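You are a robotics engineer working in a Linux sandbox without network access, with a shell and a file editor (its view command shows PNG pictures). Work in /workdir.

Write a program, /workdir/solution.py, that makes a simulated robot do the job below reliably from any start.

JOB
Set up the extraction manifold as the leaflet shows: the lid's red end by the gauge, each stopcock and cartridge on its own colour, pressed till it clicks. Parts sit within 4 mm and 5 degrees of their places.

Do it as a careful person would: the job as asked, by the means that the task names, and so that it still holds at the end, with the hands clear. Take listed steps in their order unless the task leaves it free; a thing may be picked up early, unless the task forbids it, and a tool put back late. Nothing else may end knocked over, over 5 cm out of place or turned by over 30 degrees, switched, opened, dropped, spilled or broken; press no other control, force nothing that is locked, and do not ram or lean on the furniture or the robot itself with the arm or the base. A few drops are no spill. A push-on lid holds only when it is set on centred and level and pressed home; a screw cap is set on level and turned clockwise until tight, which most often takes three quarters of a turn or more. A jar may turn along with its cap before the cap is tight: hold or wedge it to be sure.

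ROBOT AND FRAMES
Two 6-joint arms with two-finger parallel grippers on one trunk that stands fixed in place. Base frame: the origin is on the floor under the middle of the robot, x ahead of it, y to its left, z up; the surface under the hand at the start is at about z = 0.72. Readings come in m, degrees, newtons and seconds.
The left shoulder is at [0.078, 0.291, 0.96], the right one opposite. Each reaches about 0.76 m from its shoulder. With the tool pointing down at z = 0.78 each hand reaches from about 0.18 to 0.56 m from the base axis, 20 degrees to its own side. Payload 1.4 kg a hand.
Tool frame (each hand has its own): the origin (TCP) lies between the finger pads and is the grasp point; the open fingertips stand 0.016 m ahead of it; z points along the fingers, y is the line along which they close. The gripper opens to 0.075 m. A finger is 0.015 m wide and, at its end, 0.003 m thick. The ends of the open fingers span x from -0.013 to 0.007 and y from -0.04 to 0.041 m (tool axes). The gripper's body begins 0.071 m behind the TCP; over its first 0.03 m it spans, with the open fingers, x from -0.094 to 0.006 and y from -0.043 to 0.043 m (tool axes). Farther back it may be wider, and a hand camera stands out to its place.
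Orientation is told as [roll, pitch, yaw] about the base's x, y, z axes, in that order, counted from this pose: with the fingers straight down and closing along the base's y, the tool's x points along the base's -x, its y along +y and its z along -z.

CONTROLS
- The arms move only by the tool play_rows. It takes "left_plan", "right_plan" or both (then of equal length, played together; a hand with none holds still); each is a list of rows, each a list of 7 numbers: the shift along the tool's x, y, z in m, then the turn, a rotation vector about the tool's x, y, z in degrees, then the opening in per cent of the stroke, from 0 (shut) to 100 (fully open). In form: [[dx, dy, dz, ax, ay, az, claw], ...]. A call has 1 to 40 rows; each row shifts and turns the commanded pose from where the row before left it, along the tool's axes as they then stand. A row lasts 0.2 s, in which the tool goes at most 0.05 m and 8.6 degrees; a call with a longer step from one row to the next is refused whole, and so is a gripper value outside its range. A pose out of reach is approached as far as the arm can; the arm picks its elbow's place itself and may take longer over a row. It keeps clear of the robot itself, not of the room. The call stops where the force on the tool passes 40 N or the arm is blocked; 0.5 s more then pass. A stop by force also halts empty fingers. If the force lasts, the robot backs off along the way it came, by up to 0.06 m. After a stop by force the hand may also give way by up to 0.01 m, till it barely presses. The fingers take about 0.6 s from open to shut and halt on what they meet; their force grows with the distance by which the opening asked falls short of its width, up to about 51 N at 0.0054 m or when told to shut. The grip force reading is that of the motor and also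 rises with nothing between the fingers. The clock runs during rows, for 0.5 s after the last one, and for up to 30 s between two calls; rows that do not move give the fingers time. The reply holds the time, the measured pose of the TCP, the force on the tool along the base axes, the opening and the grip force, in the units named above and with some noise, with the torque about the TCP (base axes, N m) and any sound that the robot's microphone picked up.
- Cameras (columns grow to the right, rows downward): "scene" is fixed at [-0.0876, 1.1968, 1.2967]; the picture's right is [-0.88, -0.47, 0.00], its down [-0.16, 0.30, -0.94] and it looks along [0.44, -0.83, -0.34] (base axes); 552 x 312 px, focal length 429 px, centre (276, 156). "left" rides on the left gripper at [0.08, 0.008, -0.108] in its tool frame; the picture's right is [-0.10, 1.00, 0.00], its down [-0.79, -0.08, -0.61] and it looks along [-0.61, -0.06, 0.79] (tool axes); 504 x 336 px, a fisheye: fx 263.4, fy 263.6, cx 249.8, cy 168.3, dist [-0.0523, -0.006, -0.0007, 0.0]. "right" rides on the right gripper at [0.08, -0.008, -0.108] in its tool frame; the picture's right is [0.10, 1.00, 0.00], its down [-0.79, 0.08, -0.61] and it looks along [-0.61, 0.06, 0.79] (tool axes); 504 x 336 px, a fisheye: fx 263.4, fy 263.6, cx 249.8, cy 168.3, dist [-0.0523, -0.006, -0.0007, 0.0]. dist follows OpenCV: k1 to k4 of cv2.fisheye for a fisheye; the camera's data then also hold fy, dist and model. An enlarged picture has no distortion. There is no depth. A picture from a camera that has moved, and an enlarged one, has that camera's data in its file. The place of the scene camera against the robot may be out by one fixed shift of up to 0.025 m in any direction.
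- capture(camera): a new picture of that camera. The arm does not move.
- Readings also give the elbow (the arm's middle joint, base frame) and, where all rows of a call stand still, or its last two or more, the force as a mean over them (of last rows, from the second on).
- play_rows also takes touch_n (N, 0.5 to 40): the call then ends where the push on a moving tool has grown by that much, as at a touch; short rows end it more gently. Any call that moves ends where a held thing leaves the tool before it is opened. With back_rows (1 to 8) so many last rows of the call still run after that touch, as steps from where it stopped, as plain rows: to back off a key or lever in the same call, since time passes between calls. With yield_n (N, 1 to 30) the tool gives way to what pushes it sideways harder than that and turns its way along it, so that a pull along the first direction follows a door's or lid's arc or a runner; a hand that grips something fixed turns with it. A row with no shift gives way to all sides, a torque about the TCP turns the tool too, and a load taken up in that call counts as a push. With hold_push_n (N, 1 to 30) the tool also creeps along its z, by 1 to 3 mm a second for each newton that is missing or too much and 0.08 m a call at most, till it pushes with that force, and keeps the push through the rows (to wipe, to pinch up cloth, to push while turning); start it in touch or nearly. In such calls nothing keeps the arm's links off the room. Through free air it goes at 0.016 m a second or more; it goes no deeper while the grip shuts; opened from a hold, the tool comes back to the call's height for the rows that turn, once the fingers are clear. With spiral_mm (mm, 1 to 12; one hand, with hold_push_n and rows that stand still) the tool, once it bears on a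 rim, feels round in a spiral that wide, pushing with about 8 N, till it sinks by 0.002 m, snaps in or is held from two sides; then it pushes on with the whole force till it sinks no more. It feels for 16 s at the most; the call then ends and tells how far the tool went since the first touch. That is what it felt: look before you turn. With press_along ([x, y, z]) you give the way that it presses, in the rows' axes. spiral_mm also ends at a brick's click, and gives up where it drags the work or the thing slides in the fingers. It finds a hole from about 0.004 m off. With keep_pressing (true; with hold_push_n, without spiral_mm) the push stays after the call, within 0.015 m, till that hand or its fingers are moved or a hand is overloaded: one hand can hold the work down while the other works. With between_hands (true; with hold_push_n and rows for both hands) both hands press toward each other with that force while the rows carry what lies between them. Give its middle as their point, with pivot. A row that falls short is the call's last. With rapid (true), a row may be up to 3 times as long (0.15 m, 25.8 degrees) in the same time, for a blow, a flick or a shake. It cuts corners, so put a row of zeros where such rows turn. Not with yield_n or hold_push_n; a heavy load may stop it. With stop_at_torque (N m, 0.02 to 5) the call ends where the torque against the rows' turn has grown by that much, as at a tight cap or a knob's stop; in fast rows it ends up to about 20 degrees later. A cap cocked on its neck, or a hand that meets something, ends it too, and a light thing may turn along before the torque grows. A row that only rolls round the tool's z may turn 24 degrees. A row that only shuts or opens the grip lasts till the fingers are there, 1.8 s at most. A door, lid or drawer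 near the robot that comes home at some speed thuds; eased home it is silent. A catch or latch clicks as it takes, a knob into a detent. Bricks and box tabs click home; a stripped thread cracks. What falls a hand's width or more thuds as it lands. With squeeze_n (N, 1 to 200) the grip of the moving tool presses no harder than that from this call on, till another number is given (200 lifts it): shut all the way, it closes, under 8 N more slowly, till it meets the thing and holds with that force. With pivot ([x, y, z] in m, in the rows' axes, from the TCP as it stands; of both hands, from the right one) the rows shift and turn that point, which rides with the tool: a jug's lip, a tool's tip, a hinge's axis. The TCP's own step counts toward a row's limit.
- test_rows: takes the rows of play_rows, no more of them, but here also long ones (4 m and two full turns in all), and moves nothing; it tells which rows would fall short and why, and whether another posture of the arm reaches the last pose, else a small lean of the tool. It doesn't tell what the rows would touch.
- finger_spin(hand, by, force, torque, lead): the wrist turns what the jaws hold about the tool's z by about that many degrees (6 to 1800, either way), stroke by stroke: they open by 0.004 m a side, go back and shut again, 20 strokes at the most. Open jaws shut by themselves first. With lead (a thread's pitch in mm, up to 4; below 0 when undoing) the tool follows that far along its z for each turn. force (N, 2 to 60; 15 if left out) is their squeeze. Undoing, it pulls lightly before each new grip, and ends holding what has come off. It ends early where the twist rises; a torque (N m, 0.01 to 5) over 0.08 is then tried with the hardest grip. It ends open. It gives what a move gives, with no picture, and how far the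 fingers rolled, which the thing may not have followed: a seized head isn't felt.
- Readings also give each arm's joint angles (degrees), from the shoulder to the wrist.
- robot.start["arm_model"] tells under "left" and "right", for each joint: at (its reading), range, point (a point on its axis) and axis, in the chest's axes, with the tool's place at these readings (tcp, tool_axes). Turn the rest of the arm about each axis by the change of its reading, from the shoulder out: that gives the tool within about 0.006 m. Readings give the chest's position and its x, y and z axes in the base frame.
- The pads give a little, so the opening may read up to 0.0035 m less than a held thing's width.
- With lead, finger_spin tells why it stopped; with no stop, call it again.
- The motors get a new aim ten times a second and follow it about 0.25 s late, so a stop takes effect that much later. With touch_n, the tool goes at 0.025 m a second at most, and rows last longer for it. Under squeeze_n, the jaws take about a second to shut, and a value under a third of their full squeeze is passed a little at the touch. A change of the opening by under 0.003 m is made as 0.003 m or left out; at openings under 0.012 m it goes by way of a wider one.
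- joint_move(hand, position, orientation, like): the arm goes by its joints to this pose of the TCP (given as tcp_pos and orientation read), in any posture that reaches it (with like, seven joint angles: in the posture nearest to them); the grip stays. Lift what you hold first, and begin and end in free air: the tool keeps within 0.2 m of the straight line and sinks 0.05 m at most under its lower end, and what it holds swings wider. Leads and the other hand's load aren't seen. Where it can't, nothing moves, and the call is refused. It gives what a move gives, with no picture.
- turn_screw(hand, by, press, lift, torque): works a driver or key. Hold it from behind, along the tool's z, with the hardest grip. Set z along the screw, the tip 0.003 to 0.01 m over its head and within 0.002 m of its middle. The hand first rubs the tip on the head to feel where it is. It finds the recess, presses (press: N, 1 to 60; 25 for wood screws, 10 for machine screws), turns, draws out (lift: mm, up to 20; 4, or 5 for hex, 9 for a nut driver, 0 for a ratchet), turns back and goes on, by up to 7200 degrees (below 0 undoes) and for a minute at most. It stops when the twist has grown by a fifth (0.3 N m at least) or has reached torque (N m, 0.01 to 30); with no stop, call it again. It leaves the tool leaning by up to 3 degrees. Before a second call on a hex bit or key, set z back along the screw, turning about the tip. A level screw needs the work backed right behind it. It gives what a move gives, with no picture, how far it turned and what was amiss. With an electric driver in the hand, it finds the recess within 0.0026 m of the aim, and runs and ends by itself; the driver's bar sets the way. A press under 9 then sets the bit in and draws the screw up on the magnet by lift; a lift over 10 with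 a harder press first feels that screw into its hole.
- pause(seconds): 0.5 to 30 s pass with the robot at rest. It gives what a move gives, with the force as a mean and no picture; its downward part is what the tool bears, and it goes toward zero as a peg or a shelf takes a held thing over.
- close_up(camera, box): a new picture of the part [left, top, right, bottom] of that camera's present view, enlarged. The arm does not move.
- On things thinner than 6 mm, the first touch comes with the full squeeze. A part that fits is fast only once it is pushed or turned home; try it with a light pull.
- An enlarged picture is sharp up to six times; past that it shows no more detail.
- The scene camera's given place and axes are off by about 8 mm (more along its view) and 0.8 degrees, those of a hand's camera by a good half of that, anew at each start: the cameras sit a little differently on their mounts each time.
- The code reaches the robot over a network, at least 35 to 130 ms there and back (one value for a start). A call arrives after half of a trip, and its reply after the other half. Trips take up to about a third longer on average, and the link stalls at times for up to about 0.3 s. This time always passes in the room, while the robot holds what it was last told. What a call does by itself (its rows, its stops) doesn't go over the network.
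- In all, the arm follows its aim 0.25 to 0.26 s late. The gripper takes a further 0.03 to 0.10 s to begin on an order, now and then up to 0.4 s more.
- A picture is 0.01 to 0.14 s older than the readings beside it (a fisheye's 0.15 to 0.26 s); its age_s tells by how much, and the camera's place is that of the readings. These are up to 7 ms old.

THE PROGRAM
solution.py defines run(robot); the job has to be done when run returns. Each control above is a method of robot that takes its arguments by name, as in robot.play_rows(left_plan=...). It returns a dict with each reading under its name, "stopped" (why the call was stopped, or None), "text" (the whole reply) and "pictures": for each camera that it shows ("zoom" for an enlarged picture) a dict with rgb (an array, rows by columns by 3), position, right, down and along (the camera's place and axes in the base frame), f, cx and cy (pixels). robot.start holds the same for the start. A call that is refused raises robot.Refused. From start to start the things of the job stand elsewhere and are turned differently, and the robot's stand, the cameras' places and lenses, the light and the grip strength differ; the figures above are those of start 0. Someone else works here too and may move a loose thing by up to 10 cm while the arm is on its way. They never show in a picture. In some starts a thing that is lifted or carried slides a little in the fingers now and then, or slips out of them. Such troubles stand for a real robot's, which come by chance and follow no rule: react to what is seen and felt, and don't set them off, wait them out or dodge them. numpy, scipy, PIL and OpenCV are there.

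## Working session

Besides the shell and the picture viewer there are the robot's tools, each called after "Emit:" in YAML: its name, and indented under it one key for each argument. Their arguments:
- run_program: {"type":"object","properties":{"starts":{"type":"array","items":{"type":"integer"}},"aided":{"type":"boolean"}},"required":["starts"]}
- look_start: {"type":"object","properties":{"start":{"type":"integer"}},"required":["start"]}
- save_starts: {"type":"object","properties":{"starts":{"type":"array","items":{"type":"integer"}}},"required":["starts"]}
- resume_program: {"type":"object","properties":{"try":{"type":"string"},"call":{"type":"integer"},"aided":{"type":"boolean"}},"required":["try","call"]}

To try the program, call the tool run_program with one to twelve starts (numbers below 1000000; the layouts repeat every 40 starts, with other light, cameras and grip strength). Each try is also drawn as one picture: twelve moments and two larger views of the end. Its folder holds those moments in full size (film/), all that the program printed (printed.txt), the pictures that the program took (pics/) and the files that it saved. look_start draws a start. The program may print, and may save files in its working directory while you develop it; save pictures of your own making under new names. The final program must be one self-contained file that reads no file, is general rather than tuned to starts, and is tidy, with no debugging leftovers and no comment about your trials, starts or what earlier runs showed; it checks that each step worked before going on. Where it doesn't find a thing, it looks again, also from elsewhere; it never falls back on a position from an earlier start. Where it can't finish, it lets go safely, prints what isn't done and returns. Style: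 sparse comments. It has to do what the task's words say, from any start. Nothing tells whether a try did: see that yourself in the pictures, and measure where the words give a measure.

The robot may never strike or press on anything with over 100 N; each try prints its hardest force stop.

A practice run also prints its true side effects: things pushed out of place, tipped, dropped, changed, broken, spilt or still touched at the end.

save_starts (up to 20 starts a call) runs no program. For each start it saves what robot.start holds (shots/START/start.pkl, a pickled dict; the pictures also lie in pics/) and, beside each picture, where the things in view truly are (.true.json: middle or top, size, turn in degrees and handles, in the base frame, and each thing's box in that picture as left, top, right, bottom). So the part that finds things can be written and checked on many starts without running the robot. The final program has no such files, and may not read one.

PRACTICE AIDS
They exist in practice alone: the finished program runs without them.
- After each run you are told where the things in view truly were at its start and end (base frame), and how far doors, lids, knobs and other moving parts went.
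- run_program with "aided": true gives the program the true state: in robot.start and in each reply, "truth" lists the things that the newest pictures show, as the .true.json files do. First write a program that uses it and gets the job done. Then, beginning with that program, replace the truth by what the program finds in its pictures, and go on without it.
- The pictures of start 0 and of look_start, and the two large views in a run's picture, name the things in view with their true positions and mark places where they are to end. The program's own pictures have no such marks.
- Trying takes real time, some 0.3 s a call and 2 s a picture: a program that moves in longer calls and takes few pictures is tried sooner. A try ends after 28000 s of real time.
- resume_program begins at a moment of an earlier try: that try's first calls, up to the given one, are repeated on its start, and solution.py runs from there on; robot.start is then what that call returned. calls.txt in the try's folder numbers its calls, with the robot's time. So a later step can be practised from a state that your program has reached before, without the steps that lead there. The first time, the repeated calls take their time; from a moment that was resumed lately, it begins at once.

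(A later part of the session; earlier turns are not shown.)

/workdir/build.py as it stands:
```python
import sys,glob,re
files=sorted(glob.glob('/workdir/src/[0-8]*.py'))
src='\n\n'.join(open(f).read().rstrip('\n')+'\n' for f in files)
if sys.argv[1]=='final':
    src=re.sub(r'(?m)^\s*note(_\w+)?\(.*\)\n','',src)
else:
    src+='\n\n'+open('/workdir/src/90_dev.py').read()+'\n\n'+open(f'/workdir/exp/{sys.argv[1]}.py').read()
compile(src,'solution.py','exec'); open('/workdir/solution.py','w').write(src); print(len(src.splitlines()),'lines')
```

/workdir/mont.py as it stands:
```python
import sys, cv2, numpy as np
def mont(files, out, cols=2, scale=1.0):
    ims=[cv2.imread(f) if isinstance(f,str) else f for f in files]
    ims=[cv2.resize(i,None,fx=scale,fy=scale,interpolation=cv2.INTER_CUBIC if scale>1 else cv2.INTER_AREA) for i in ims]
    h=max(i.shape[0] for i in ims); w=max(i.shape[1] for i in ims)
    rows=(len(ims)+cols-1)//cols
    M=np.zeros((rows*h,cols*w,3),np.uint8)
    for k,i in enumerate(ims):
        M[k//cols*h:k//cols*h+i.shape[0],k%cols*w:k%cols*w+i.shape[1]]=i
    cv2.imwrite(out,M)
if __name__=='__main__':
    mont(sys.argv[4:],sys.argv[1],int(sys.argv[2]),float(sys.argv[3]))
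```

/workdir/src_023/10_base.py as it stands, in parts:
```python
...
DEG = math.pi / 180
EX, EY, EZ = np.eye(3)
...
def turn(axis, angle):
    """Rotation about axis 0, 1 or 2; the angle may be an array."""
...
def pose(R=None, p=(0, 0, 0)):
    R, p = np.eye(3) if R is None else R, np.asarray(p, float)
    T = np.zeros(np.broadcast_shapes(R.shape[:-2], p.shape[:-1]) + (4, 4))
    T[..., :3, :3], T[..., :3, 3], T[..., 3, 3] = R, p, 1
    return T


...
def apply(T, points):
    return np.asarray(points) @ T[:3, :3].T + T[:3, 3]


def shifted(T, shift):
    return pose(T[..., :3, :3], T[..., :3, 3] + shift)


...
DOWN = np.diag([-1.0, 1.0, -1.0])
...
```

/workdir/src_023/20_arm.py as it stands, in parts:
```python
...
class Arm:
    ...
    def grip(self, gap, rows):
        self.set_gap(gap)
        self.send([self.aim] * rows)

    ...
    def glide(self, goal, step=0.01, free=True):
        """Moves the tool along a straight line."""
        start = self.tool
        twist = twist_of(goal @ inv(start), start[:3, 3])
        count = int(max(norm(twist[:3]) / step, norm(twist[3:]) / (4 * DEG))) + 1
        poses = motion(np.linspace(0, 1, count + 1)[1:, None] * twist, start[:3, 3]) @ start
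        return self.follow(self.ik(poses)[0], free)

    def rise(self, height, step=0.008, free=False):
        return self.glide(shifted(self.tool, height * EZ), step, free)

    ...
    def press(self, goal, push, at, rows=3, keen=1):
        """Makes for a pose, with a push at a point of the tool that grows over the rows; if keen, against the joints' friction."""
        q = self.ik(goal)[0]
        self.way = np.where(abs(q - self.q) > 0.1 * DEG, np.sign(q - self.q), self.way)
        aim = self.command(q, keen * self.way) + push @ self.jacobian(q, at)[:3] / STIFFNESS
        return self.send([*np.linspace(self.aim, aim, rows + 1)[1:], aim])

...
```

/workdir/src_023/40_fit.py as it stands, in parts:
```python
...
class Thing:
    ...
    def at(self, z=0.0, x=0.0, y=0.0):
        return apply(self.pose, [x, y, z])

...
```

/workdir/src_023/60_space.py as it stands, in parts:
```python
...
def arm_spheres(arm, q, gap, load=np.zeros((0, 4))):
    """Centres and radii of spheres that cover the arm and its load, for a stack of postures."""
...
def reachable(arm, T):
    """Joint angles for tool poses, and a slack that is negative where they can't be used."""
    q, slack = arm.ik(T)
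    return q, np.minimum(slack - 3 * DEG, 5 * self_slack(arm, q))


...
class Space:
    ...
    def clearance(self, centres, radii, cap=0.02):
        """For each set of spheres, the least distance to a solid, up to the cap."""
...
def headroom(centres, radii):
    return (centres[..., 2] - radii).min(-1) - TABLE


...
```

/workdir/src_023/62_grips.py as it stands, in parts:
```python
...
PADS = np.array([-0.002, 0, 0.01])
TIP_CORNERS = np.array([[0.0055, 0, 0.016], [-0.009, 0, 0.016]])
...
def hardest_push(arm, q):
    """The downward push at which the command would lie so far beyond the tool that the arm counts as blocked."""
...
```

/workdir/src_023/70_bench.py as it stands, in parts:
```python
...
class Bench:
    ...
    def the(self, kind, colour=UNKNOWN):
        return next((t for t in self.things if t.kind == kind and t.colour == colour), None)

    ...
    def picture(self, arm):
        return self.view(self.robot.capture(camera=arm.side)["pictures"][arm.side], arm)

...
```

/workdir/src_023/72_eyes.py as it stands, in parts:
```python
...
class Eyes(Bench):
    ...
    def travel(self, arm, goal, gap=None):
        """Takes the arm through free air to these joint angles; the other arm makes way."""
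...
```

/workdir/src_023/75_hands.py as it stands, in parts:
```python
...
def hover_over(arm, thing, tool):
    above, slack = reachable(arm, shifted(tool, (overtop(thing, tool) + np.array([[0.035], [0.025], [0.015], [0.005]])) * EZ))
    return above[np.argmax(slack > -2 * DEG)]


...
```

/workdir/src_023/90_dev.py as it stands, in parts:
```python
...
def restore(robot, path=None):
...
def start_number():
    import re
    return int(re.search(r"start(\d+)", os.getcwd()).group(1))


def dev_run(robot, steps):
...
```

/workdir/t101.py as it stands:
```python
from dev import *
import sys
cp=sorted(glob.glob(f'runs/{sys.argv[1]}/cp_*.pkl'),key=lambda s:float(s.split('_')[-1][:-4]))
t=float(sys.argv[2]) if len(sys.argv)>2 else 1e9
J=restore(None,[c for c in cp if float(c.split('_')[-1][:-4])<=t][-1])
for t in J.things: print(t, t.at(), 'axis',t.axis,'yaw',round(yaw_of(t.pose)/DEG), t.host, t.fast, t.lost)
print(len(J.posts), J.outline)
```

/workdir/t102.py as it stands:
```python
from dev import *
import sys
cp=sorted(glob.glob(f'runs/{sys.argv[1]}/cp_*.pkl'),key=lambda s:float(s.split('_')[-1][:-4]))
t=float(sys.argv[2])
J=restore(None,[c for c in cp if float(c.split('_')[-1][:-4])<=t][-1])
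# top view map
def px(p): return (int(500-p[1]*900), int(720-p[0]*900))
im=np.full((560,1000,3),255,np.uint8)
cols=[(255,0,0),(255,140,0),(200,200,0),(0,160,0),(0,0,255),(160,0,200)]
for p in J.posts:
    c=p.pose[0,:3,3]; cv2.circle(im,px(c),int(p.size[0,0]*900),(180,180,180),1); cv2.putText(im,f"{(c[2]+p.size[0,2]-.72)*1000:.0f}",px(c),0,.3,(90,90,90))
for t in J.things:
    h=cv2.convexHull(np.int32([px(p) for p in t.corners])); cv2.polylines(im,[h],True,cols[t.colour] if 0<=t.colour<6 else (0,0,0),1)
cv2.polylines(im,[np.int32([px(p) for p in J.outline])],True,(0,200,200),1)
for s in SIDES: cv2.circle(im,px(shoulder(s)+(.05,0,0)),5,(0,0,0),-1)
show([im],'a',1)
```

```bash
cd /workdir && d=runs/023_start21 && python3 mont.py v/a.png 4 0.8 $d/f071_hold0.jpg $d/f072_search1.jpg $d/f112_spot0.jpg $d/f113_search1.jpg $d/f114_spot0.jpg $d/f115_search1.jpg $d/f116_spot0.jpg $d/f122_search1.jpg && python3 t101.py 023_start21 955 && cat src/60_space.py
```

```text
lid [0.43 0.17 0.83] axis [-0.  0.  1.] yaw 4 tank True False
carrier [0.43 0.17 0.73] axis [ 0.01 -0.01  1.  ] yaw 3 tank True False
vial rack [0.4  0.41 0.72] axis [0. 0. 1.] yaw 95 None False False
tank [0.43 0.17 0.72] axis [-0. -0.  1.] yaw 3 None False False
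stopcock rack [ 0.37 -0.11  0.72] axis [-0. -0.  1.] yaw 92 None False False
cartridge rack [ 0.47 -0.13  0.72] axis [ 0. -0.  1.] yaw 92 None False False
red stopcock [0.34 0.17 0.85] axis [-0.  0.  1.] yaw 4 lid True False
red cartridge [ 0.51 -0.14  0.73] axis [-0.16  0.99  0.05] yaw -153 None False False
orange stopcock [0.47 0.12 0.73] axis [-1.  0.  0.] yaw 90 None False False
orange cartridge [ 0.47 -0.19  0.73] axis [ 0. -0.  1.] yaw 72 cartridge rack False False
yellow stopcock [0.41 0.17 0.85] axis [-0.  0.  1.] yaw 4 lid True False
yellow cartridge [ 0.46 -0.03  0.73] axis [ 0. -0.  1.] yaw 26 cartridge rack False False
green stopcock [0.44 0.17 0.85] axis [-0.  0.  1.] yaw 4 lid True False
green cartridge [ 0.51 -0.27  0.73] axis [-0.99  0.09  0.05] yaw -91 None False False
blue stopcock [0.55 0.06 0.73] axis [-0.92  0.4   0.  ] yaw 66 None False False
blue cartridge [ 0.47 -0.15  0.73] axis [ 0. -0.  1.] yaw 91 cartridge rack False False
purple stopcock [ 0.32 -0.19  0.73] axis [-0.66 -0.75  0.  ] yaw -41 None False False
purple cartridge [ 0.47 -0.11  0.73] axis [ 0. -0.  1.] yaw 89 cartridge rack False False
vial [0.37 0.17 0.73] axis [ 0.01 -0.01  1.  ] yaw 78 carrier False False
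vial [0.41 0.17 0.73] axis [ 0.01 -0.01  1.  ] yaw 71 carrier False False
vial [0.44 0.17 0.73] axis [ 0.01 -0.01  1.  ] yaw 86 carrier False False
vial [0.48 0.18 0.73] axis [ 0.01 -0.01  1.  ] yaw 56 carrier False False
vial [0.34 0.17 0.73] axis [ 0.01 -0.01  1.  ] yaw 41 carrier False False
vial [0.51 0.18 0.73] axis [ 0.01 -0.01  1.  ] yaw 63 carrier False False
35 [[ 0.75 -0.21]
 [ 0.61  0.45]
 [ 0.52  0.66]
 [ 0.44  0.63]
 [ 0.37  0.53]
 [ 0.3   0.21]
 [ 0.26 -0.08]
 [ 0.29 -0.22]
 [ 0.29 -0.22]
 [ 0.3  -0.22]
 [ 0.43 -0.27]
 [ 0.51 -0.28]
 [ 0.65 -0.24]]
# ---------------------------------------------------------------- keeping clear

def finger_back(z):
    return np.interp(-z, (-0.016, 0.037, 0.052), (-0.009, -0.052, -0.094))


def under_finger(points, margin=0.0):
    """Whether points in the tool frame lie within a finger's outline."""
    x, z = points[..., 0], points[..., 2]
    return (z < 0.016 + margin) & (x < 0.006 + margin) & (x > finger_back(z) - 1.3 * margin)


def hand_spheres():
    """Spheres that cover the shut hand, with a margin that grows away from the tips: x, y, z, radius, jaw."""
    spheres = []
    for z, count in (0.015, 3), (0.011, 3), (0.006, 4), (0, 4), (-0.008, 4), (-0.018, 4), (-0.03, 4), (-0.044, 4):
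        r = np.interp(-z, (-0.015, 0.012, 0.052), (0.001, 0.0033, 0.011))
        spheres += [(x, jaw * r, z, 1.4 * r - 0.0004, jaw) for x in np.linspace(finger_back(z) + r, 0.006 - r, count) for jaw in (1, -1)]
    spheres += [(x, y, -0.068, 0.022, 0) for x in (-0.08, -0.056, -0.032, -0.008) for y in (-0.028, 0, 0.028)]
    spheres += [(-0.044, 0, z, 0.04, 0) for z in (-0.105, -0.135)]
    return np.array(spheres + [(0.02, 0, -0.118, 0.015, 0), (0.045, 0, -0.118, 0.015, 0), (0.08, 0, -0.112, 0.032, 0)])


HAND = hand_spheres()
LINKS = np.array([(0, 0, 1, 0.048), (0, 1, 0, 0.048), (0.25, 0.75, 0, 0.045), (0.5, 0.5, 0, 0.045), (0.8, 0.2, 0, 0.05)])
BODY = Solids.join([box(DARK, 260, 760, 0, 1000, -10), box(DARK, 352, 870, 795, 852), box(DARK, 200, 300, 0, 1500, -60)])


def arm_spheres(arm, q, gap, load=np.zeros((0, 4))):
    """Centres and radii of spheres that cover the arm and its load, for a stack of postures."""
    origins, axes, T = chain(arm.side, q)
    motor = origins[:, 4:5] + 0.055 * SIDES[arm.side] * axes[:, 4:5]
    local = np.r_[HAND[:, :3], load[:, :3]] + np.r_[HAND[:, 4], 0 * load[:, 3]][:, None] * EY * np.reshape(gap, (-1, 1, 1)) / 2
    centres = np.concatenate([local @ T[:, :3, :3].transpose(0, 2, 1) + T[:, None, :3, 3], LINKS[:, :3] @ origins[:, 2:5], motor], 1)
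    return apply(arm.base, centres), np.r_[HAND[:, 3], load[:, 3], LINKS[:, 3], 0.047]


def load_spheres(thing, grasp):
    """Spheres that cover a held thing, in the tool frame."""
    length, width, height = EXTENT[thing.kind]
    if thing.kind in LYING:
        points = [(0, 0, z, width / 2 + 0.002) for z in np.arange(width / 2, height, 0.01)]
    else:
        points = [(x, y, 0.012, 0.014) for x in np.linspace(-1, 1, 11) * (length / 2 - 0.01) for y in np.array([-1, 0, 1]) * (width / 2 - 0.01)]
    points = np.array(points)
    return np.c_[apply(inv(grasp), points[:, :3]), points[:, 3]]


def load_of(arm):
    return load_spheres(arm.held, arm.grasp) if arm.held else np.zeros((0, 4))


def arm_solids(arm, q):
    """An arm in this posture as something to be kept well away from."""
    centres, radii = arm_spheres(arm, q[None], arm.gap)
    big = radii > 0.03
    return [solid(DARK, arm.fk(q) @ pose(None, (-0.04, 0, -0.035)), (65, 70, 60), False)] + [
        tube(DARK, r, z - r, z + r, x=x, y=y) for (x, y, z), r in zip(1000 * centres[0, big], 1000 * radii[big] + np.where(np.flatnonzero(big) < len(HAND), 20, 45))]


def self_slack(arm, q):
    """How far the hand's camera stays from its own forearm."""
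    origins, _, T = chain(arm.side, q)
    camera = T[..., :3, 3] + T[..., :3, :3] @ HAND[-1, :3]
    return norm(LINKS[1:, :3] @ origins[..., 2:5, :] - camera[..., None, :]).min(-1) - 0.08


def reachable(arm, T):
    """Joint angles for tool poses, and a slack that is negative where they can't be used."""
    q, slack = arm.ik(T)
    return q, np.minimum(slack - 3 * DEG, 5 * self_slack(arm, q))


def posts_under(points):
    """Columns that stand in for whatever these landmarks are on."""
    tops = {}
    for x, y, z in 1000 * points:
        cell = round(x / 30), round(y / 30)
        tops[cell] = max(z, tops.get(cell, 0))
    return [tube(DARK, 24, 700, z + 10, x=30 * i, y=30 * j) for (i, j), z in tops.items()]


class Space:
    def __init__(self, groups, outline=None):
        self.solids, self.outline = Solids.join(groups), outline

    def room(self, centres, radii):
        """The clearance of a thing at rest, which also has to stay where the bench is known to be."""
        inward = unit(np.roll(self.outline, -1, 0) - self.outline) @ [[0, 1], [-1, 0]]
        footing = ((centres[..., None, :2] - self.outline) * inward).sum(-1).min((-2, -1))
        return np.minimum(self.clearance(centres, radii, 0.035), footing + 0.015)

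    def clearance(self, centres, radii, cap=0.02):
        """For each set of spheres, the least distance to a solid, up to the cap."""
        P = centres.reshape(-1, 3).astype(np.float32)
        r = np.tile(radii, len(centres)).astype(np.float32)
        low, high = (P - r[:, None] - cap).T.copy(), (P + r[:, None] + cap).T.copy()
        gaps = np.full(len(P), cap, np.float32)
        for T, size, rounded in zip(self.solids.pose, self.solids.size, self.solids.round):
            size = np.array([size[:2].max(), size[:2].max(), size[2]]) if rounded else size
            least, most = T[:3, 3] - abs(T[:3, :3]) @ size, T[:3, 3] + abs(T[:3, :3]) @ size
            near = np.flatnonzero((low[2] < most[2]) & (low[0] < most[0]) & (high[0] > least[0]) & (low[1] < most[1]) & (high[1] > least[1]))
            if len(near):
                local = (P[near] - T[:3, 3]) @ T[:3, :3]
                out = np.c_[norm(local[:, :2]), abs(local[:, 2])] - size[1:] if rounded else abs(local) - size
                gaps[near] = np.minimum(gaps[near], norm(np.maximum(out, 0)) + np.minimum(out.max(1), 0) - r[near])
        return gaps.reshape(centres.shape[:2]).min(1)


def headroom(centres, radii):
    return (centres[..., 2] - radii).min(-1) - TABLE


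def raised(arm, q):
    """This posture, and others that hold the hand higher."""
    T = arm.fk(q)
    inward = unit((shoulder(arm.side) - T[:3, 3]) * (1, 1, 0))
    shifts = np.array([h * (EZ + r * inward) for h in (0.03, 0.06, 0.1, 0.15, 0.2) for r in (0, 0.7)])
    above, slack = reachable(arm, shifted(T, shifts))
    swung = q - np.outer((7, 14, 22, 32), (0, DEG, 0, 0, 0, 0))
    return np.r_[[q], above[(slack > 0) & (abs(above - q).max(1) < 1)], swung]


def span(a, b):
    """Roughly the farthest that any part of the arm goes between two postures."""
    return norm((b - a) * (0.55, 0.5, 0.4, 0.25, 0.2, 0.15))


def clear_path(arm, start, goal, space, gap, load):
    """Postures to pass on the way to the goal, clear of what is known and above what may have been moved."""
    def measure(q):
        centres, radii = arm_spheres(arm, q, gap, load)
        height = headroom(centres, radii)
        return np.minimum(space.clearance(centres, radii, 0.03), height), height, arm.fk(q)[:, :3, 3]

    def shortfall(a, b):
        q = np.linspace(a, b, int(span(a, b) / 0.02) + 2)
        room, height, tcp = measure(q)
        away = tcp[:, None] - end_tcp
        wanted = np.minimum((end_room - 0.003 + 0.15 * norm(away)).min(1), 0.025)
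        high = np.minimum((end_height - 0.01 + 1.5 * np.maximum(norm(away[..., :2]) - 0.04, 0)).min(1), 0.135)
        return max((wanted - room).max(), 0.1 * (high - height).max(), -self_slack(arm, q).min(), 0)

    end_room, end_height, end_tcp = measure(np.array([start, goal]))
    ups = [(q, shortfall(start, q)) for q in raised(arm, start)]
    downs = [(q, shortfall(goal, q)) for q in raised(arm, goal)]
    ways = sorted(((span(start, a) + span(a, b) + span(b, goal) + 100 * max(up, down), a, b, max(up, down))
                   for (a, up), (b, down) in product(ups, downs)), key=lambda way: way[0])
    least, path = 0.012, None
    for _, a, b, short in ways:
        if short < least:
            short = max(short, shortfall(a, b))
            if short < least:
                least, path = short - 0.001, [a, b, goal]
    return path


def vantages(arm, point):
    """Postures from which the hand's camera sees a point well clear of the fingers, and the camera's places."""
    azimuth, elevation, roll, away = np.array(list(product(
        np.arange(0, 360, 15) * DEG, np.array([15, 25, 35, 50, 65, 80]) * DEG, np.arange(0, 360, 30) * DEG, (0.2, 0.27, 0.35, 0.45)))).T
    R = turn(2, azimuth) @ turn(1, math.pi / 2 + elevation) @ turn(2, roll)
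    eyes = point - away[:, None] * R[:, :, 2]
    q, slack = reachable(arm, pose(R @ turn(0, -17 * DEG), eyes) @ inv(arm.mount))
    return q[slack > 0], eyes[slack > 0]


def in_sight(eyes, point, centres, radii):
    """Whether the lines from the eyes to the point pass all these spheres."""
    way = eyes - point
    t = np.clip((centres - point) @ way.T / (way ** 2).sum(1), 0, 1)
    return (norm(point + t[..., None] * way - centres[:, None]) > radii[:, None]).all(0)
```

View /workdir/v/a.png

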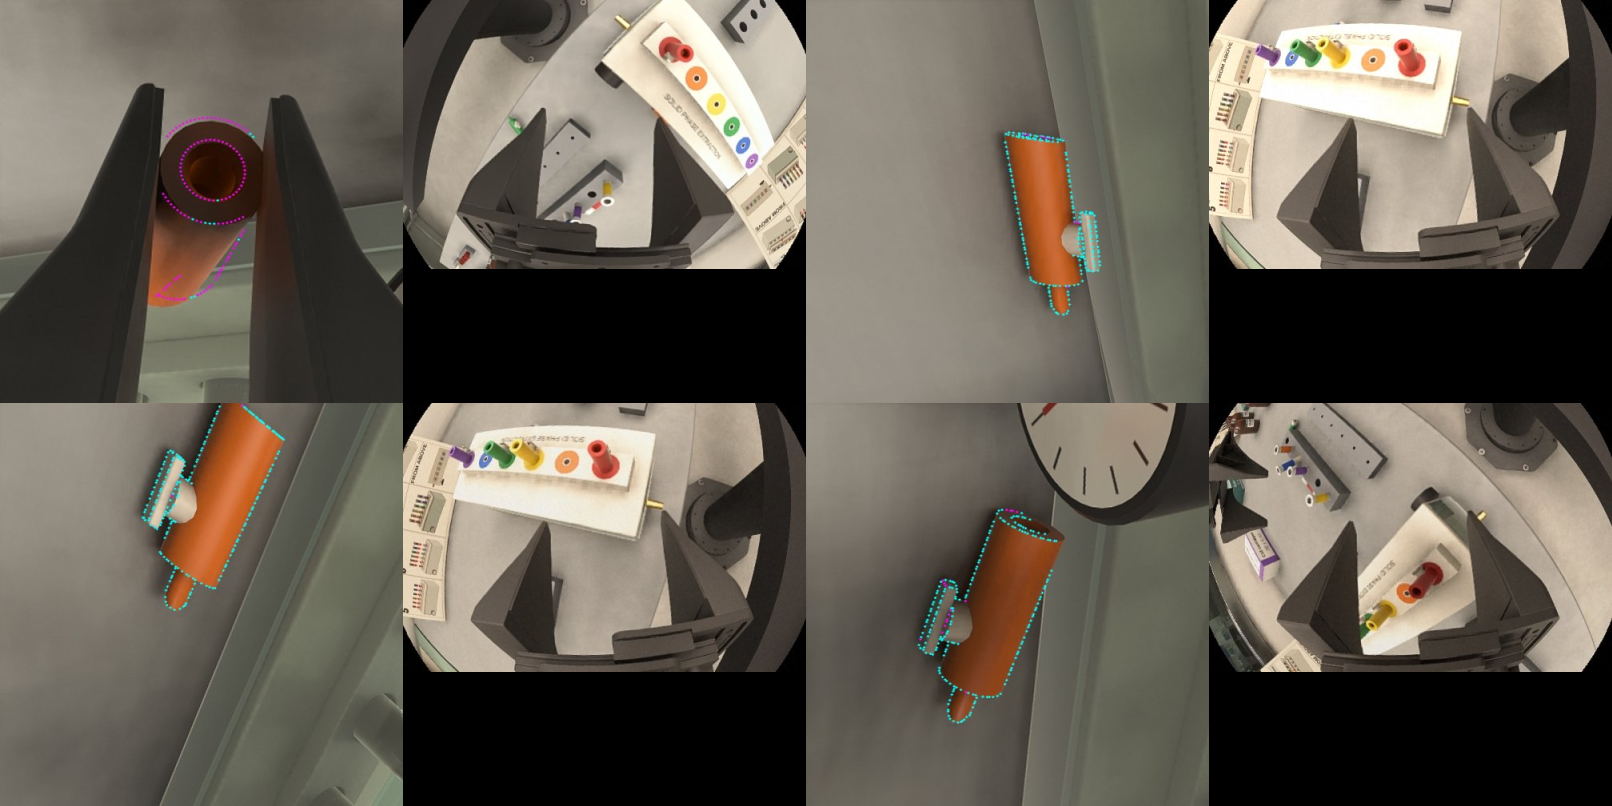

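```bash
cd /workdir && cat > exp/g.py <<'EOF'
def run(robot):
    def steps(job):
        lid = job.the("lid")
        N = {0: 6, 1: 10, 2: 14, 3: 19}[start_number() // 40]
        way = lid.pose[:3, 1] * -np.sign(lid.pose[0, 1])
        spot = lid.at(0.015) + 0.03 * way
        azimuth, tilt, roll = np.array(list(product(np.arange(0, 360, 30) * DEG, np.arange(0, 61, 7.5) * DEG, np.arange(0, 360, 30) * DEG))).T
        R = turn(2, azimuth) @ turn(1, -tilt) @ turn(2, roll) @ DOWN
        low = TIP_CORNERS[(R[:, 2] @ TIP_CORNERS.T).argmin(1)]
        starts = pose(R, spot - (R @ low[..., None])[..., 0])
        arm, space = job.arms[1], job.space(lid)
        q, slack = reachable(arm, np.array([shifted(starts, step) for step in (0 * EZ, 0.06 * way, 0.025 * EZ)]))
        first, last = (arm_spheres(arm, p, 0) for p in q[:2])
        clear = np.minimum(space.clearance(*first), space.clearance(*last))
        ok = (slack.min(0) > 3 * DEG) & (clear > 0.004) & (Space([lid.hull]).clearance(*first) > -0.002) & (hardest_push(arm, q[0]) > 20)
        k = np.where(ok, tilt + 0.1 * abs(q[0, :, 5]), 9).argmin()
        start = starts[k]
        print("N", N, "ok", ok.sum(), "tilt", tilt[k] / DEG, "q", q[0, k] / DEG, "hard", hardest_push(arm, q[0, k]))
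        job.travel(arm, hover_over(arm, lid, start))
        before = lid.centre
        job.spot(arm, lid)
        start = shifted(start, lid.centre - before)
        arm.grip(0, 4)
        arm.glide(shifted(start, 0.02 * EZ))
        arm.glide(start, 0.005, False)
        arm.press(start, -N * EZ, PADS)
        p0 = apply(arm.tool, low[k])
        print("pressed", 1000 * (p0 - apply(start, low[k])))
        job.picture(arm)
        for s in np.arange(1, 7) * 0.012:
            stopped = arm.press(shifted(start, s * way), 0.3 * N * min(s / 0.024, 1) * way - N * EZ, PADS, 4)
            d = apply(arm.tool, low[k]) - p0
            print(f"{1000 * s:.0f}: {1000 * d @ way:.1f} z{1000 * d[2]:.1f}", stopped or "", end="; ")
        job.picture(arm)
        arm.press(arm.tool, 0 * EZ, PADS)
        arm.rise(0.04)
    dev_run(robot, steps)
EOF
python3 build.py g
```

```text
3104 lines
```

Emit:
run_program:
  starts: [28,68,108,148,69,109]

```text
start 28: the program ran to its end; ended at 65 s after 37 calls; force stops 0; side effects: none; picture: runs/024_start28/film.png
truly, at the start (base frame, m): vacuum tank middle [0.551, 0.129, 0.779], turned -5.0 degrees; vial carrier middle [0.628, 0.408, 0.753], turned 68.0 degrees; collection vial middle [0.504, 0.483, 0.773], turned -93.0 degrees; collection vial middle [0.501, 0.443, 0.773], turned -93.0 degrees; collection vial middle [0.499, 0.403, 0.773], turned -93.0 degrees; collection vial middle [0.497, 0.363, 0.773], turned -93.0 degrees; collection vial middle [0.494, 0.324, 0.773], turned -93.0 degrees; collection vial middle [0.492, 0.284, 0.773], turned -93.0 degrees; manifold lid middle [0.755, -0.158, 0.736], turned 92.0 degrees; red stopcock middle [0.506, -0.25, 0.728], turned 21.0 degrees; orange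 stopcock middle [0.369, 0.034, 0.726], turned -97.0 degrees; yellow stopcock middle [0.35, -0.248, 0.728], turned -140.0 degrees; green stopcock middle [0.354, -0.168, 0.728], turned 89.0 degrees; blue stopcock middle [0.465, -0.119, 0.728], turned 81.0 degrees; purple stopcock middle [0.415, -0.235, 0.749], turned -90.0 degrees; red cartridge middle [0.561, -0.021, 0.763], turned -105.0 degrees
truly, at the end (base frame, m): vacuum tank middle [0.551, 0.129, 0.779], turned -5.0 degrees; vial carrier middle [0.628, 0.408, 0.753], turned 68.0 degrees; collection vial middle [0.504, 0.483, 0.773], turned -93.0 degrees; collection vial middle [0.501, 0.443, 0.773], turned -93.0 degrees; collection vial middle [0.499, 0.403, 0.773], turned -93.0 degrees; collection vial middle [0.497, 0.363, 0.773], turned -93.0 degrees; collection vial middle [0.494, 0.324, 0.773], turned -93.0 degrees; collection vial middle [0.492, 0.284, 0.773], turned -93.0 degrees; manifold lid middle [0.755, -0.158, 0.736], turned 92.0 degrees; red stopcock middle [0.506, -0.25, 0.728], turned 21.0 degrees; orange stopcock middle [0.369, 0.034, 0.726], turned -97.0 degrees; yellow stopcock middle [0.35, -0.248, 0.728], turned -140.0 degrees; green stopcock middle [0.354, -0.168, 0.728], turned 89.0 degrees; blue stopcock middle [0.465, -0.119, 0.728], turned 81.0 degrees; purple stopcock middle [0.415, -0.235, 0.749], turned -90.0 degrees; red cartridge middle [0.561, -0.021, 0.763], turned -105.0 degrees
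N 6 ok 0 tilt 0.0 q [11.29 83.95 22.78 74.43 89.79 11.29] hard 26.324528599849188
EXC Missing('the lid is not where it was') after [65] fit1 spot lid q0.00 [0. 0. 0.] [0. 0. 0.]

start 68: the program ran to its end; ended at 61 s after 37 calls; force stops 0; side effects: none; picture: runs/024_start68/film.png
truly, at the start (base frame, m): vacuum tank middle [0.551, 0.13, 0.779], turned -5.0 degrees; vial carrier middle [0.628, 0.408, 0.753], turned 68.0 degrees; collection vial middle [0.503, 0.483, 0.773], turned -93.0 degrees; collection vial middle [0.501, 0.444, 0.773], turned -93.0 degrees; collection vial middle [0.499, 0.404, 0.773], turned -93.0 degrees; collection vial middle [0.496, 0.364, 0.773], turned -93.0 degrees; collection vial middle [0.494, 0.324, 0.773], turned -93.0 degrees; collection vial middle [0.492, 0.284, 0.773], turned -93.0 degrees; manifold lid middle [0.755, -0.158, 0.736], turned 92.0 degrees; red stopcock middle [0.506, -0.25, 0.728], turned 21.0 degrees; orange stopcock middle [0.369, 0.034, 0.726], turned -97.0 degrees; yellow stopcock middle [0.35, -0.248, 0.728], turned -140.0 degrees; green stopcock middle [0.354, -0.168, 0.728], turned 89.0 degrees; blue stopcock middle [0.465, -0.119, 0.728], turned 81.0 degrees; purple stopcock middle [0.415, -0.235, 0.749], turned -90.0 degrees; red cartridge middle [0.561, -0.021, 0.763], turned -105.0 degrees
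truly, at the end (base frame, m): vacuum tank middle [0.551, 0.13, 0.779], turned -5.0 degrees; vial carrier middle [0.628, 0.408, 0.753], turned 68.0 degrees; collection vial middle [0.503, 0.483, 0.773], turned -93.0 degrees; collection vial middle [0.501, 0.444, 0.773], turned -93.0 degrees; collection vial middle [0.499, 0.404, 0.773], turned -93.0 degrees; collection vial middle [0.496, 0.364, 0.773], turned -93.0 degrees; collection vial middle [0.494, 0.324, 0.773], turned -93.0 degrees; collection vial middle [0.492, 0.284, 0.773], turned -93.0 degrees; manifold lid middle [0.755, -0.158, 0.736], turned 92.0 degrees; red stopcock middle [0.506, -0.25, 0.728], turned 21.0 degrees; orange stopcock middle [0.369, 0.034, 0.726], turned -97.0 degrees; yellow stopcock middle [0.35, -0.248, 0.728], turned -140.0 degrees; green stopcock middle [0.354, -0.168, 0.728], turned 89.0 degrees; blue stopcock middle [0.465, -0.119, 0.728], turned 81.0 degrees; purple stopcock middle [0.415, -0.235, 0.749], turned -90.0 degrees; red cartridge middle [0.561, -0.021, 0.763], turned -105.0 degrees
N 10 ok 0 tilt 0.0 q [11.35 84.01 22.78 74.47 89.69 11.35] hard 26.354465938602246
EXC Missing('the lid is not where it was') after [61] fit1 spot lid q0.00 [0. 0. 0.] [0. 0. 0.]

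start 108: the program ran to its end; ended at 62 s after 35 calls; force stops 0; side effects: none; picture: runs/024_start108/film.png
truly, at the start (base frame, m): vacuum tank middle [0.551, 0.13, 0.779], turned -5.0 degrees; vial carrier middle [0.628, 0.408, 0.753], turned 68.0 degrees; collection vial middle [0.503, 0.483, 0.773], turned -93.0 degrees; collection vial middle [0.501, 0.444, 0.773], turned -93.0 degrees; collection vial middle [0.499, 0.404, 0.773], turned -93.0 degrees; collection vial middle [0.496, 0.364, 0.773], turned -93.0 degrees; collection vial middle [0.494, 0.324, 0.773], turned -93.0 degrees; collection vial middle [0.492, 0.284, 0.773], turned -93.0 degrees; manifold lid middle [0.755, -0.158, 0.736], turned 92.0 degrees; red stopcock middle [0.506, -0.25, 0.728], turned 21.0 degrees; orange stopcock middle [0.369, 0.034, 0.726], turned -97.0 degrees; yellow stopcock middle [0.35, -0.248, 0.728], turned -140.0 degrees; green stopcock middle [0.354, -0.168, 0.728], turned 89.0 degrees; blue stopcock middle [0.465, -0.119, 0.728], turned 81.0 degrees; purple stopcock middle [0.415, -0.235, 0.749], turned -90.0 degrees; red cartridge middle [0.561, -0.021, 0.763], turned -105.0 degrees
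truly, at the end (base frame, m): vacuum tank middle [0.551, 0.13, 0.779], turned -5.0 degrees; vial carrier middle [0.628, 0.408, 0.753], turned 68.0 degrees; collection vial middle [0.503, 0.483, 0.773], turned -93.0 degrees; collection vial middle [0.501, 0.444, 0.773], turned -93.0 degrees; collection vial middle [0.499, 0.404, 0.773], turned -93.0 degrees; collection vial middle [0.496, 0.364, 0.773], turned -93.0 degrees; collection vial middle [0.494, 0.324, 0.773], turned -93.0 degrees; collection vial middle [0.492, 0.284, 0.773], turned -93.0 degrees; manifold lid middle [0.755, -0.158, 0.736], turned 92.0 degrees; red stopcock middle [0.506, -0.25, 0.728], turned 21.0 degrees; orange stopcock middle [0.369, 0.034, 0.726], turned -97.0 degrees; yellow stopcock middle [0.35, -0.248, 0.728], turned -140.0 degrees; green stopcock middle [0.354, -0.168, 0.728], turned 89.0 degrees; blue stopcock middle [0.465, -0.119, 0.728], turned 81.0 degrees; purple stopcock middle [0.415, -0.235, 0.749], turned -90.0 degrees; red cartridge middle [0.561, -0.021, 0.763], turned -105.0 degrees
N 14 ok 0 tilt 0.0 q [11.29 83.77 22.78 74.54 89.79 11.29] hard 26.313219771146493
EXC Missing('the lid is not where it was') after [62] fit1 spot lid q0.00 [0. 0. 0.] [0. 0. 0.]

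start 148: the program ran to its end; ended at 66 s after 37 calls; force stops 0; side effects: none; picture: runs/024_start148/film.png
truly, at the start (base frame, m): vacuum tank middle [0.551, 0.13, 0.779], turned -5.0 degrees; vial carrier middle [0.628, 0.408, 0.753], turned 68.0 degrees; collection vial middle [0.503, 0.483, 0.773], turned -93.0 degrees; collection vial middle [0.501, 0.444, 0.773], turned -93.0 degrees; collection vial middle [0.499, 0.404, 0.773], turned -93.0 degrees; collection vial middle [0.496, 0.364, 0.773], turned -93.0 degrees; collection vial middle [0.494, 0.324, 0.773], turned -93.0 degrees; collection vial middle [0.492, 0.284, 0.773], turned -93.0 degrees; manifold lid middle [0.755, -0.158, 0.736], turned 92.0 degrees; red stopcock middle [0.506, -0.25, 0.728], turned 21.0 degrees; orange stopcock middle [0.369, 0.034, 0.726], turned -97.0 degrees; yellow stopcock middle [0.35, -0.248, 0.728], turned -140.0 degrees; green stopcock middle [0.354, -0.168, 0.728], turned 89.0 degrees; blue stopcock middle [0.465, -0.119, 0.728], turned 81.0 degrees; purple stopcock middle [0.415, -0.235, 0.749], turned -90.0 degrees; red cartridge middle [0.561, -0.021, 0.763], turned -105.0 degrees
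truly, at the end (base frame, m): vacuum tank middle [0.551, 0.13, 0.779], turned -5.0 degrees; vial carrier middle [0.628, 0.408, 0.753], turned 68.0 degrees; collection vial middle [0.503, 0.483, 0.773], turned -93.0 degrees; collection vial middle [0.501, 0.444, 0.773], turned -93.0 degrees; collection vial middle [0.499, 0.404, 0.773], turned -93.0 degrees; collection vial middle [0.496, 0.364, 0.773], turned -93.0 degrees; collection vial middle [0.494, 0.324, 0.773], turned -93.0 degrees; collection vial middle [0.492, 0.284, 0.773], turned -93.0 degrees; manifold lid middle [0.755, -0.158, 0.736], turned 92.0 degrees; red stopcock middle [0.506, -0.25, 0.728], turned 21.0 degrees; orange stopcock middle [0.369, 0.034, 0.726], turned -97.0 degrees; green stopcock middle [0.354, -0.168, 0.728], turned 89.0 degrees; blue stopcock middle [0.465, -0.119, 0.728], turned 81.0 degrees; purple stopcock middle [0.415, -0.235, 0.749], turned -90.0 degrees; red cartridge middle [0.561, -0.021, 0.763], turned -105.0 degrees; orange cartridge middle [0.519, -0.333, 0.729], turned -178.0 degrees
N 19 ok 0 tilt 0.0 q [11.33 83.96 22.78 74.57 89.73 11.32] hard 26.390521165803268
EXC Missing('the lid is not where it was') after [66] fit1 spot lid q0.00 [0. 0. 0.] [0. 0. 0.]

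start 69: the program ran to its end; ended at 66 s after 35 calls; force stops 0; side effects: none; picture: runs/024_start69/film.png
truly, at the start (base frame, m): vacuum tank middle [0.45, 0.155, 0.779], turned -180.0 degrees; vial carrier middle [0.512, 0.397, 0.753], turned 95.0 degrees; collection vial middle [0.411, 0.503, 0.773], turned -87.0 degrees; collection vial middle [0.413, 0.464, 0.773], turned -87.0 degrees; collection vial middle [0.415, 0.424, 0.773], turned -87.0 degrees; collection vial middle [0.417, 0.384, 0.773], turned -87.0 degrees; collection vial middle [0.419, 0.344, 0.773], turned -87.0 degrees; collection vial middle [0.421, 0.304, 0.773], turned -87.0 degrees; manifold lid middle [0.738, -0.08, 0.736], turned 90.0 degrees; red stopcock middle [0.285, -0.239, 0.726], turned 171.0 degrees; orange stopcock middle [0.468, 0.032, 0.728], turned 86.0 degrees; yellow stopcock middle [0.354, -0.32, 0.728], turned -23.0 degrees; green stopcock middle [0.309, -0.141, 0.728], turned -28.0 degrees; blue stopcock middle [0.307, -0.026, 0.728], turned 54.0 degrees; purple stopcock middle [0.317, -0.251, 0.726], turned -118.0 degrees; red cartridge middle [0.415, -0.117, 0.729], turned -96.0 degrees
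truly, at the end (base frame, m): vacuum tank middle [0.45, 0.155, 0.779], turned -180.0 degrees; vial carrier middle [0.512, 0.397, 0.753], turned 95.0 degrees; collection vial middle [0.411, 0.503, 0.773], turned -87.0 degrees; collection vial middle [0.413, 0.464, 0.773], turned -87.0 degrees; collection vial middle [0.415, 0.424, 0.773], turned -87.0 degrees; collection vial middle [0.417, 0.384, 0.773], turned -87.0 degrees; collection vial middle [0.419, 0.344, 0.773], turned -87.0 degrees; collection vial middle [0.421, 0.304, 0.773], turned -87.0 degrees; manifold lid middle [0.738, -0.08, 0.736], turned 90.0 degrees; red stopcock middle [0.285, -0.239, 0.726], turned 171.0 degrees; orange stopcock middle [0.468, 0.032, 0.728], turned 86.0 degrees; green stopcock middle [0.309, -0.141, 0.728], turned -28.0 degrees; blue stopcock middle [0.307, -0.026, 0.728], turned 54.0 degrees; purple stopcock middle [0.317, -0.251, 0.726], turned -118.0 degrees; red cartridge middle [0.415, -0.117, 0.729], turned -96.0 degrees; orange cartridge middle [0.486, -0.292, 0.763], turned -95.0 degrees
N 10 ok 0 tilt 0.0 q [17.93 83.88 22.78 74.4  89.65 17.93] hard 26.031043825105925
EXC Missing('the lid is not where it was') after [66] fit1 spot lid q0.00 [0. 0. 0.] [0. 0. 0.]

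start 109: the program ran to its end; ended at 64 s after 37 calls; force stops 0; side effects: none; picture: runs/024_start109/film.png
truly, at the start (base frame, m): vacuum tank middle [0.45, 0.155, 0.779], turned -180.0 degrees; vial carrier middle [0.512, 0.397, 0.753], turned 95.0 degrees; collection vial middle [0.411, 0.503, 0.773], turned -87.0 degrees; collection vial middle [0.413, 0.464, 0.773], turned -87.0 degrees; collection vial middle [0.415, 0.424, 0.773], turned -87.0 degrees; collection vial middle [0.417, 0.384, 0.773], turned -87.0 degrees; collection vial middle [0.419, 0.344, 0.773], turned -87.0 degrees; collection vial middle [0.421, 0.304, 0.773], turned -87.0 degrees; manifold lid middle [0.738, -0.08, 0.736], turned 90.0 degrees; red stopcock middle [0.285, -0.239, 0.726], turned 171.0 degrees; orange stopcock middle [0.468, 0.032, 0.728], turned 86.0 degrees; yellow stopcock middle [0.354, -0.32, 0.728], turned -23.0 degrees; green stopcock middle [0.309, -0.141, 0.728], turned -28.0 degrees; blue stopcock middle [0.307, -0.026, 0.728], turned 54.0 degrees; purple stopcock middle [0.317, -0.251, 0.726], turned -118.0 degrees; red cartridge middle [0.415, -0.117, 0.729], turned -96.0 degrees
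truly, at the end (base frame, m): vacuum tank middle [0.45, 0.155, 0.779], turned -180.0 degrees; vial carrier middle [0.512, 0.397, 0.753], turned 95.0 degrees; collection vial middle [0.411, 0.503, 0.773], turned -87.0 degrees; collection vial middle [0.413, 0.464, 0.773], turned -87.0 degrees; collection vial middle [0.415, 0.424, 0.773], turned -87.0 degrees; collection vial middle [0.417, 0.384, 0.773], turned -87.0 degrees; collection vial middle [0.419, 0.344, 0.773], turned -87.0 degrees; collection vial middle [0.421, 0.304, 0.773], turned -87.0 degrees; manifold lid middle [0.738, -0.08, 0.736], turned 90.0 degrees; orange stopcock middle [0.468, 0.032, 0.728], turned 86.0 degrees; blue stopcock middle [0.307, -0.026, 0.728], turned 54.0 degrees; red cartridge middle [0.415, -0.117, 0.729], turned -96.0 degrees; orange cartridge middle [0.486, -0.292, 0.763], turned -95.0 degrees; yellow cartridge middle [0.499, -0.132, 0.763], turned -95.0 degrees; green cartridge middle [0.472, -0.359, 0.729], turned -5.0 degrees; blue cartridge middle [0.49, -0.252, 0.763], turned -95.0 degrees
N 14 ok 0 tilt 0.0 q [17.97 83.96 22.78 74.44 89.56 17.96] hard 26.067330253142394
EXC Missing('the lid is not where it was') after [64] fit1 spot lid q0.00 [0. 0. 0.] [0. 0. 0.]
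```

```bash
cd /workdir && cat > t112.py <<'EOF'
from dev import *
for d in '024_start28','024_start69':
    J=restore(None,glob.glob(f'runs/{d}/cp_*.pkl')[0]); lid=J.the('lid'); print(lid.at())
    way = lid.pose[:3, 1] * -np.sign(lid.pose[0, 1]); spot = lid.at(0.015) + 0.03 * way
    azimuth, tilt, roll = np.array(list(product(np.arange(0, 360, 30) * DEG, np.arange(0, 76, 7.5) * DEG, np.arange(0, 360, 30) * DEG))).T
    R = turn(2, azimuth) @ turn(1, -tilt) @ turn(2, roll) @ DOWN
    low = TIP_CORNERS[(R[:, 2] @ TIP_CORNERS.T).argmin(1)]
    starts = pose(R, spot - (R @ low[..., None])[..., 0])
    arm, space = J.arms[1], J.space(lid)
    q, slack = reachable(arm, np.array([shifted(starts, step) for step in (0 * EZ, 0.06 * way, 0.025 * EZ)]))
    first, last = (arm_spheres(arm, p, 0) for p in q[:2])
    for k in np.flatnonzero(slack.min(0)>0):
        print(*np.round(np.array([azimuth[k],tilt[k],roll[k],slack.min(0)[k]])/DEG).astype(int), *[f"{1000*x[k]:.0f}" for x in (space.clearance(*first),space.clearance(*last),Space([lid.hull]).clearance(*first),headroom(*first))], f"{hardest_push(arm,q[0,k]):.0f}",end=' | ')
    print()
EOF
python3 t112.py; python3 t102.py 024_start28 60 >/dev/null
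```

```text
[ 0.75 -0.16  0.72]
0 38 120 3 20 -8 -1 14 8 | 0 38 270 6 20 17 -1 14 8 | 0 45 90 5 20 -4 -1 14 8 | 0 45 120 8 18 -19 -1 10 8 | 0 45 270 13 20 -3 -1 14 8 | 0 45 300 9 20 -33 -1 14 8 | 0 45 330 1 9 -12 -0 15 8 | 0 52 0 8 -3 -30 0 2 8 | 0 52 30 7 14 -22 -0 10 8 | 0 52 60 8 20 6 -1 14 8 | 0 52 90 12 7 -18 -1 14 8 | 0 52 120 7 -4 -21 -1 -3 8 | 0 52 270 17 20 -18 -1 14 7 | 0 52 300 16 14 -36 -1 14 7 | 0 52 330 12 -5 -22 -0 10 8 | 0 60 0 15 -4 -46 -0 -18 7 | 0 60 30 14 11 -29 -1 -9 8 | 0 60 60 14 9 -9 -1 14 8 | 0 60 90 16 -17 -29 -1 11 8 | 0 60 120 5 -22 -20 -1 -17 7 | 0 60 270 18 20 -31 -1 11 7 | 0 60 300 20 0 -33 -1 14 7 | 0 60 330 17 -9 -41 -1 -9 7 | 0 68 0 19 -2 -27 -0 -37 7 | 0 68 30 18 10 -29 -1 -28 7 | 0 68 60 17 -14 -22 -1 -2 8 | 0 68 90 17 -39 -30 -2 -1 8 | 0 68 120 3 -26 -27 -3 -30 7 | 0 68 270 19 8 -27 -2 -1 7 | 0 68 300 22 -6 -34 -1 -2 7 | 0 68 330 21 -9 -36 -1 -28 7 | 0 75 0 22 9 -27 -0 -56 7 | 0 75 30 20 -10 -29 -1 -46 7 | 0 75 60 19 -35 -26 -1 -20 7 | 0 75 90 18 -43 -34 -2 -12 8 | 0 75 120 1 -35 -43 -5 -43 7 | 0 75 270 20 -16 -24 -2 -12 7 | 0 75 300 23 -7 -44 -1 -20 7 | 0 75 330 23 -3 -30 -1 -46 7 | 30 38 90 7 20 0 -1 14 8 | 30 45 30 0 20 20 -0 15 8 | 30 45 60 9 20 9 -1 14 8 | 30 45 90 13 20 0 -1 14 8 | 30 45 240 8 20 20 -1 10 8 | 30 45 270 3 20 -0 -1 14 9 | 30 52 0 7 20 3 0 2 8 | 30 52 30 11 20 20 -0 10 8 | 30 52 60 16 20 2 -1 14 7 | 30 52 90 14 20 -10 -1 14 7 | 30 52 240 11 20 20 -1 -3 8 | 30 52 270 10 20 -3 -1 14 8 | 30 52 300 4 17 -1 -1 14 8 | 30 52 330 4 15 -22 -0 10 8 | 30 60 0 14 20 -6 -0 -18 8 | 30 60 30 17 20 13 -1 -9 7 | 30 60 60 20 20 -2 -1 14 7 | 30 60 90 16 20 -21 -1 11 7 | 30 60 240 9 20 16 -1 -17 8 | 30 60 270 14 15 1 -1 11 8 | 30 60 300 11 5 -17 -1 14 8 | 30 60 330 12 12 -27 -1 -9 8 | 30 68 0 18 20 -4 -0 -37 7 | 30 68 30 20 20 10 -1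 -28 7 | 30 68 60 22 20 -2 -1 -2 7 | 30 68 90 18 8 -31 -2 -1 7 | 30 68 240 6 20 11 -5 -30 8 | 30 68 270 16 8 -0 -2 -1 8 | 30 68 300 14 -0 -34 -1 -2 8 | 30 68 330 16 12 -28 -1 -28 8 | 30 75 0 20 20 9 -0 -56 7 | 30 75 30 22 20 12 -1 -46 7 | 30 75 60 23 10 -7 -1 -20 7 | 30 75 90 19 -15 -32 -2 -12 7 | 30 75 240 2 9 -10 -6 -43 8 | 30 75 270 16 -6 -16 -3 -12 8 | 30 75 300 16 -1 -44 -1 -20 8 | 30 75 330 18 16 -18 -1 -46 8 | 60 52 60 4 20 20 -1 14 8 | 60 60 30 1 20 20 -1 -9 9 | 60 60 60 10 20 20 -1 14 8 | 60 68 30 7 20 20 -1 -28 8 | 60 68 60 13 20 12 -3 -2 8 | 60 75 0 1 20 20 -0 -56 9 | 60 75 30 10 20 20 -1 -46 8 | 60 75 60 14 20 2 -6 -20 7 | 60 75 90 2 20 -13 -2 -12 7 | 330 45 300 0 20 -2 -1 14 9 | 330 52 300 9 20 -6 -1 14 8 | 330 60 300 13 10 -17 -1 14 8 | 330 60 330 7 9 -41 -1 -9 8 | 330 68 0 4 -3 -27 -0 -37 9 | 330 68 300 16 -14 -31 -1 -2 7 | 330 68 330 12 5 -36 -1 -28 8 | 330 75 0 8 -9 -27 -0 -56 9 | 330 75 270 4 -41 -26 -2 -12 7 | 330 75 300 18 -37 -32 -1 -20 7 | 330 75 330 14 -18 -30 -1 -46 8 | 
[ 0.73 -0.07  0.72]
0 38 270 4 20 20 -1 14 8 | 0 45 120 4 20 20 -1 10 8 | 0 45 270 8 20 13 -1 14 7 | 0 45 300 6 20 20 -1 14 8 | 0 52 0 3 20 3 0 2 8 | 0 52 90 4 20 9 -1 14 8 | 0 52 120 11 20 20 -1 -3 8 | 0 52 270 10 20 -6 -1 14 7 | 0 52 300 14 20 16 -1 14 7 | 0 52 330 9 20 20 -0 10 8 | 0 60 0 12 19 3 -0 -18 8 | 0 60 30 9 8 -34 -1 -9 8 | 0 60 60 8 20 -20 -1 14 8 | 0 60 90 9 20 -2 -1 11 8 | 0 60 120 10 20 20 -1 -17 8 | 0 60 270 12 1 -23 -1 11 7 | 0 60 300 18 20 -3 -1 14 7 | 0 60 330 15 20 18 -1 -9 7 | 0 68 0 16 20 4 -0 -37 7 | 0 68 30 14 8 -34 -1 -28 8 | 0 68 60 12 20 -34 -1 -2 8 | 0 68 90 12 20 -5 -2 -1 8 | 0 68 120 7 5 10 -3 -30 8 | 0 68 270 15 -16 -30 -2 -1 7 | 0 68 300 21 -1 -22 -1 -2 7 | 0 68 330 19 19 0 -1 -28 7 | 0 75 0 19 8 7 -0 -56 7 | 0 75 30 16 13 -18 -1 -46 8 | 0 75 60 14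 15 -40 -1 -20 8 | 0 75 90 12 16 -16 -2 -12 8 | 0 75 120 4 1 -1 -5 -43 8 | 0 75 270 18 -21 -29 -2 -12 6 | 0 75 300 22 -20 -38 -1 -20 7 | 0 75 330 21 -2 -14 -1 -46 7 | 30 38 90 3 20 20 -1 14 8 | 30 38 240 0 20 20 -1 14 8 | 30 45 60 6 20 20 -1 14 8 | 30 45 90 12 20 19 -1 14 8 | 30 45 240 6 20 20 -1 10 8 | 30 45 270 5 20 20 -1 14 8 | 30 52 0 6 20 -30 0 2 8 | 30 52 30 10 20 -6 -0 10 8 | 30 52 60 14 20 20 -1 14 7 | 30 52 90 17 20 0 -1 14 7 | 30 52 240 4 20 8 -1 -3 7 | 30 52 270 12 20 20 -1 14 8 | 30 52 300 7 20 8 -1 14 8 | 30 52 330 5 11 -23 -0 10 8 | 30 60 0 14 20 -35 -0 -18 7 | 30 60 30 16 20 -10 -1 -9 7 | 30 60 60 18 20 0 -1 14 7 | 30 60 90 21 -2 -19 -1 11 7 | 30 60 240 3 18 1 -1 -17 7 | 30 60 270 16 20 10 -1 11 8 | 30 60 300 13 18 -2 -1 14 8 | 30 60 330 13 8 -36 -1 -9 8 | 30 68 0 18 20 -27 -0 -37 7 | 30 68 30 20 20 -10 -1 -28 7 | 30 68 60 21 -1 -20 -1 -2 7 | 30 68 90 22 -21 -30 -2 -1 7 | 30 68 240 1 -8 -11 -5 -30 7 | 30 68 270 18 3 5 -2 -1 7 | 30 68 300 16 13 -7 -1 -2 7 | 30 68 330 17 9 -35 -1 -28 7 | 30 75 0 21 14 -13 -0 -56 7 | 30 75 30 22 -1 -24 -1 -46 7 | 30 75 60 22 -20 -34 -1 -20 7 | 30 75 90 21 -26 -24 -2 -12 7 | 30 75 270 18 -17 -18 -4 -12 7 | 30 75 300 18 -7 -16 -1 -20 7 | 30 75 330 19 13 -21 -1 -46 7 | 60 52 60 7 20 20 -1 14 8 | 60 60 30 6 20 20 -2 -9 8 | 60 60 60 13 20 15 -1 14 8 | 60 68 0 3 20 20 -0 -37 9 | 60 68 30 11 20 20 -3 -28 8 | 60 68 60 16 20 9 -3 -2 7 | 60 68 90 2 9 -16 -2 -1 7 | 60 75 0 7 20 12 -0 -56 8 | 60 75 30 14 19 8 -1 -46 8 | 60 75 60 17 -1 -1 -6 -20 7 | 60 75 90 9 -20 -18 -2 -12 7 | 330 60 300 6 20 16 -1 14 8 | 330 68 300 10 20 13 -1 -2 8 | 330 68 330 3 20 20 -1 -28 8 | 330 75 300 10 20 4 -1 -20 7 | 330 75 330 7 20 20 -1 -46 8 | 
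```

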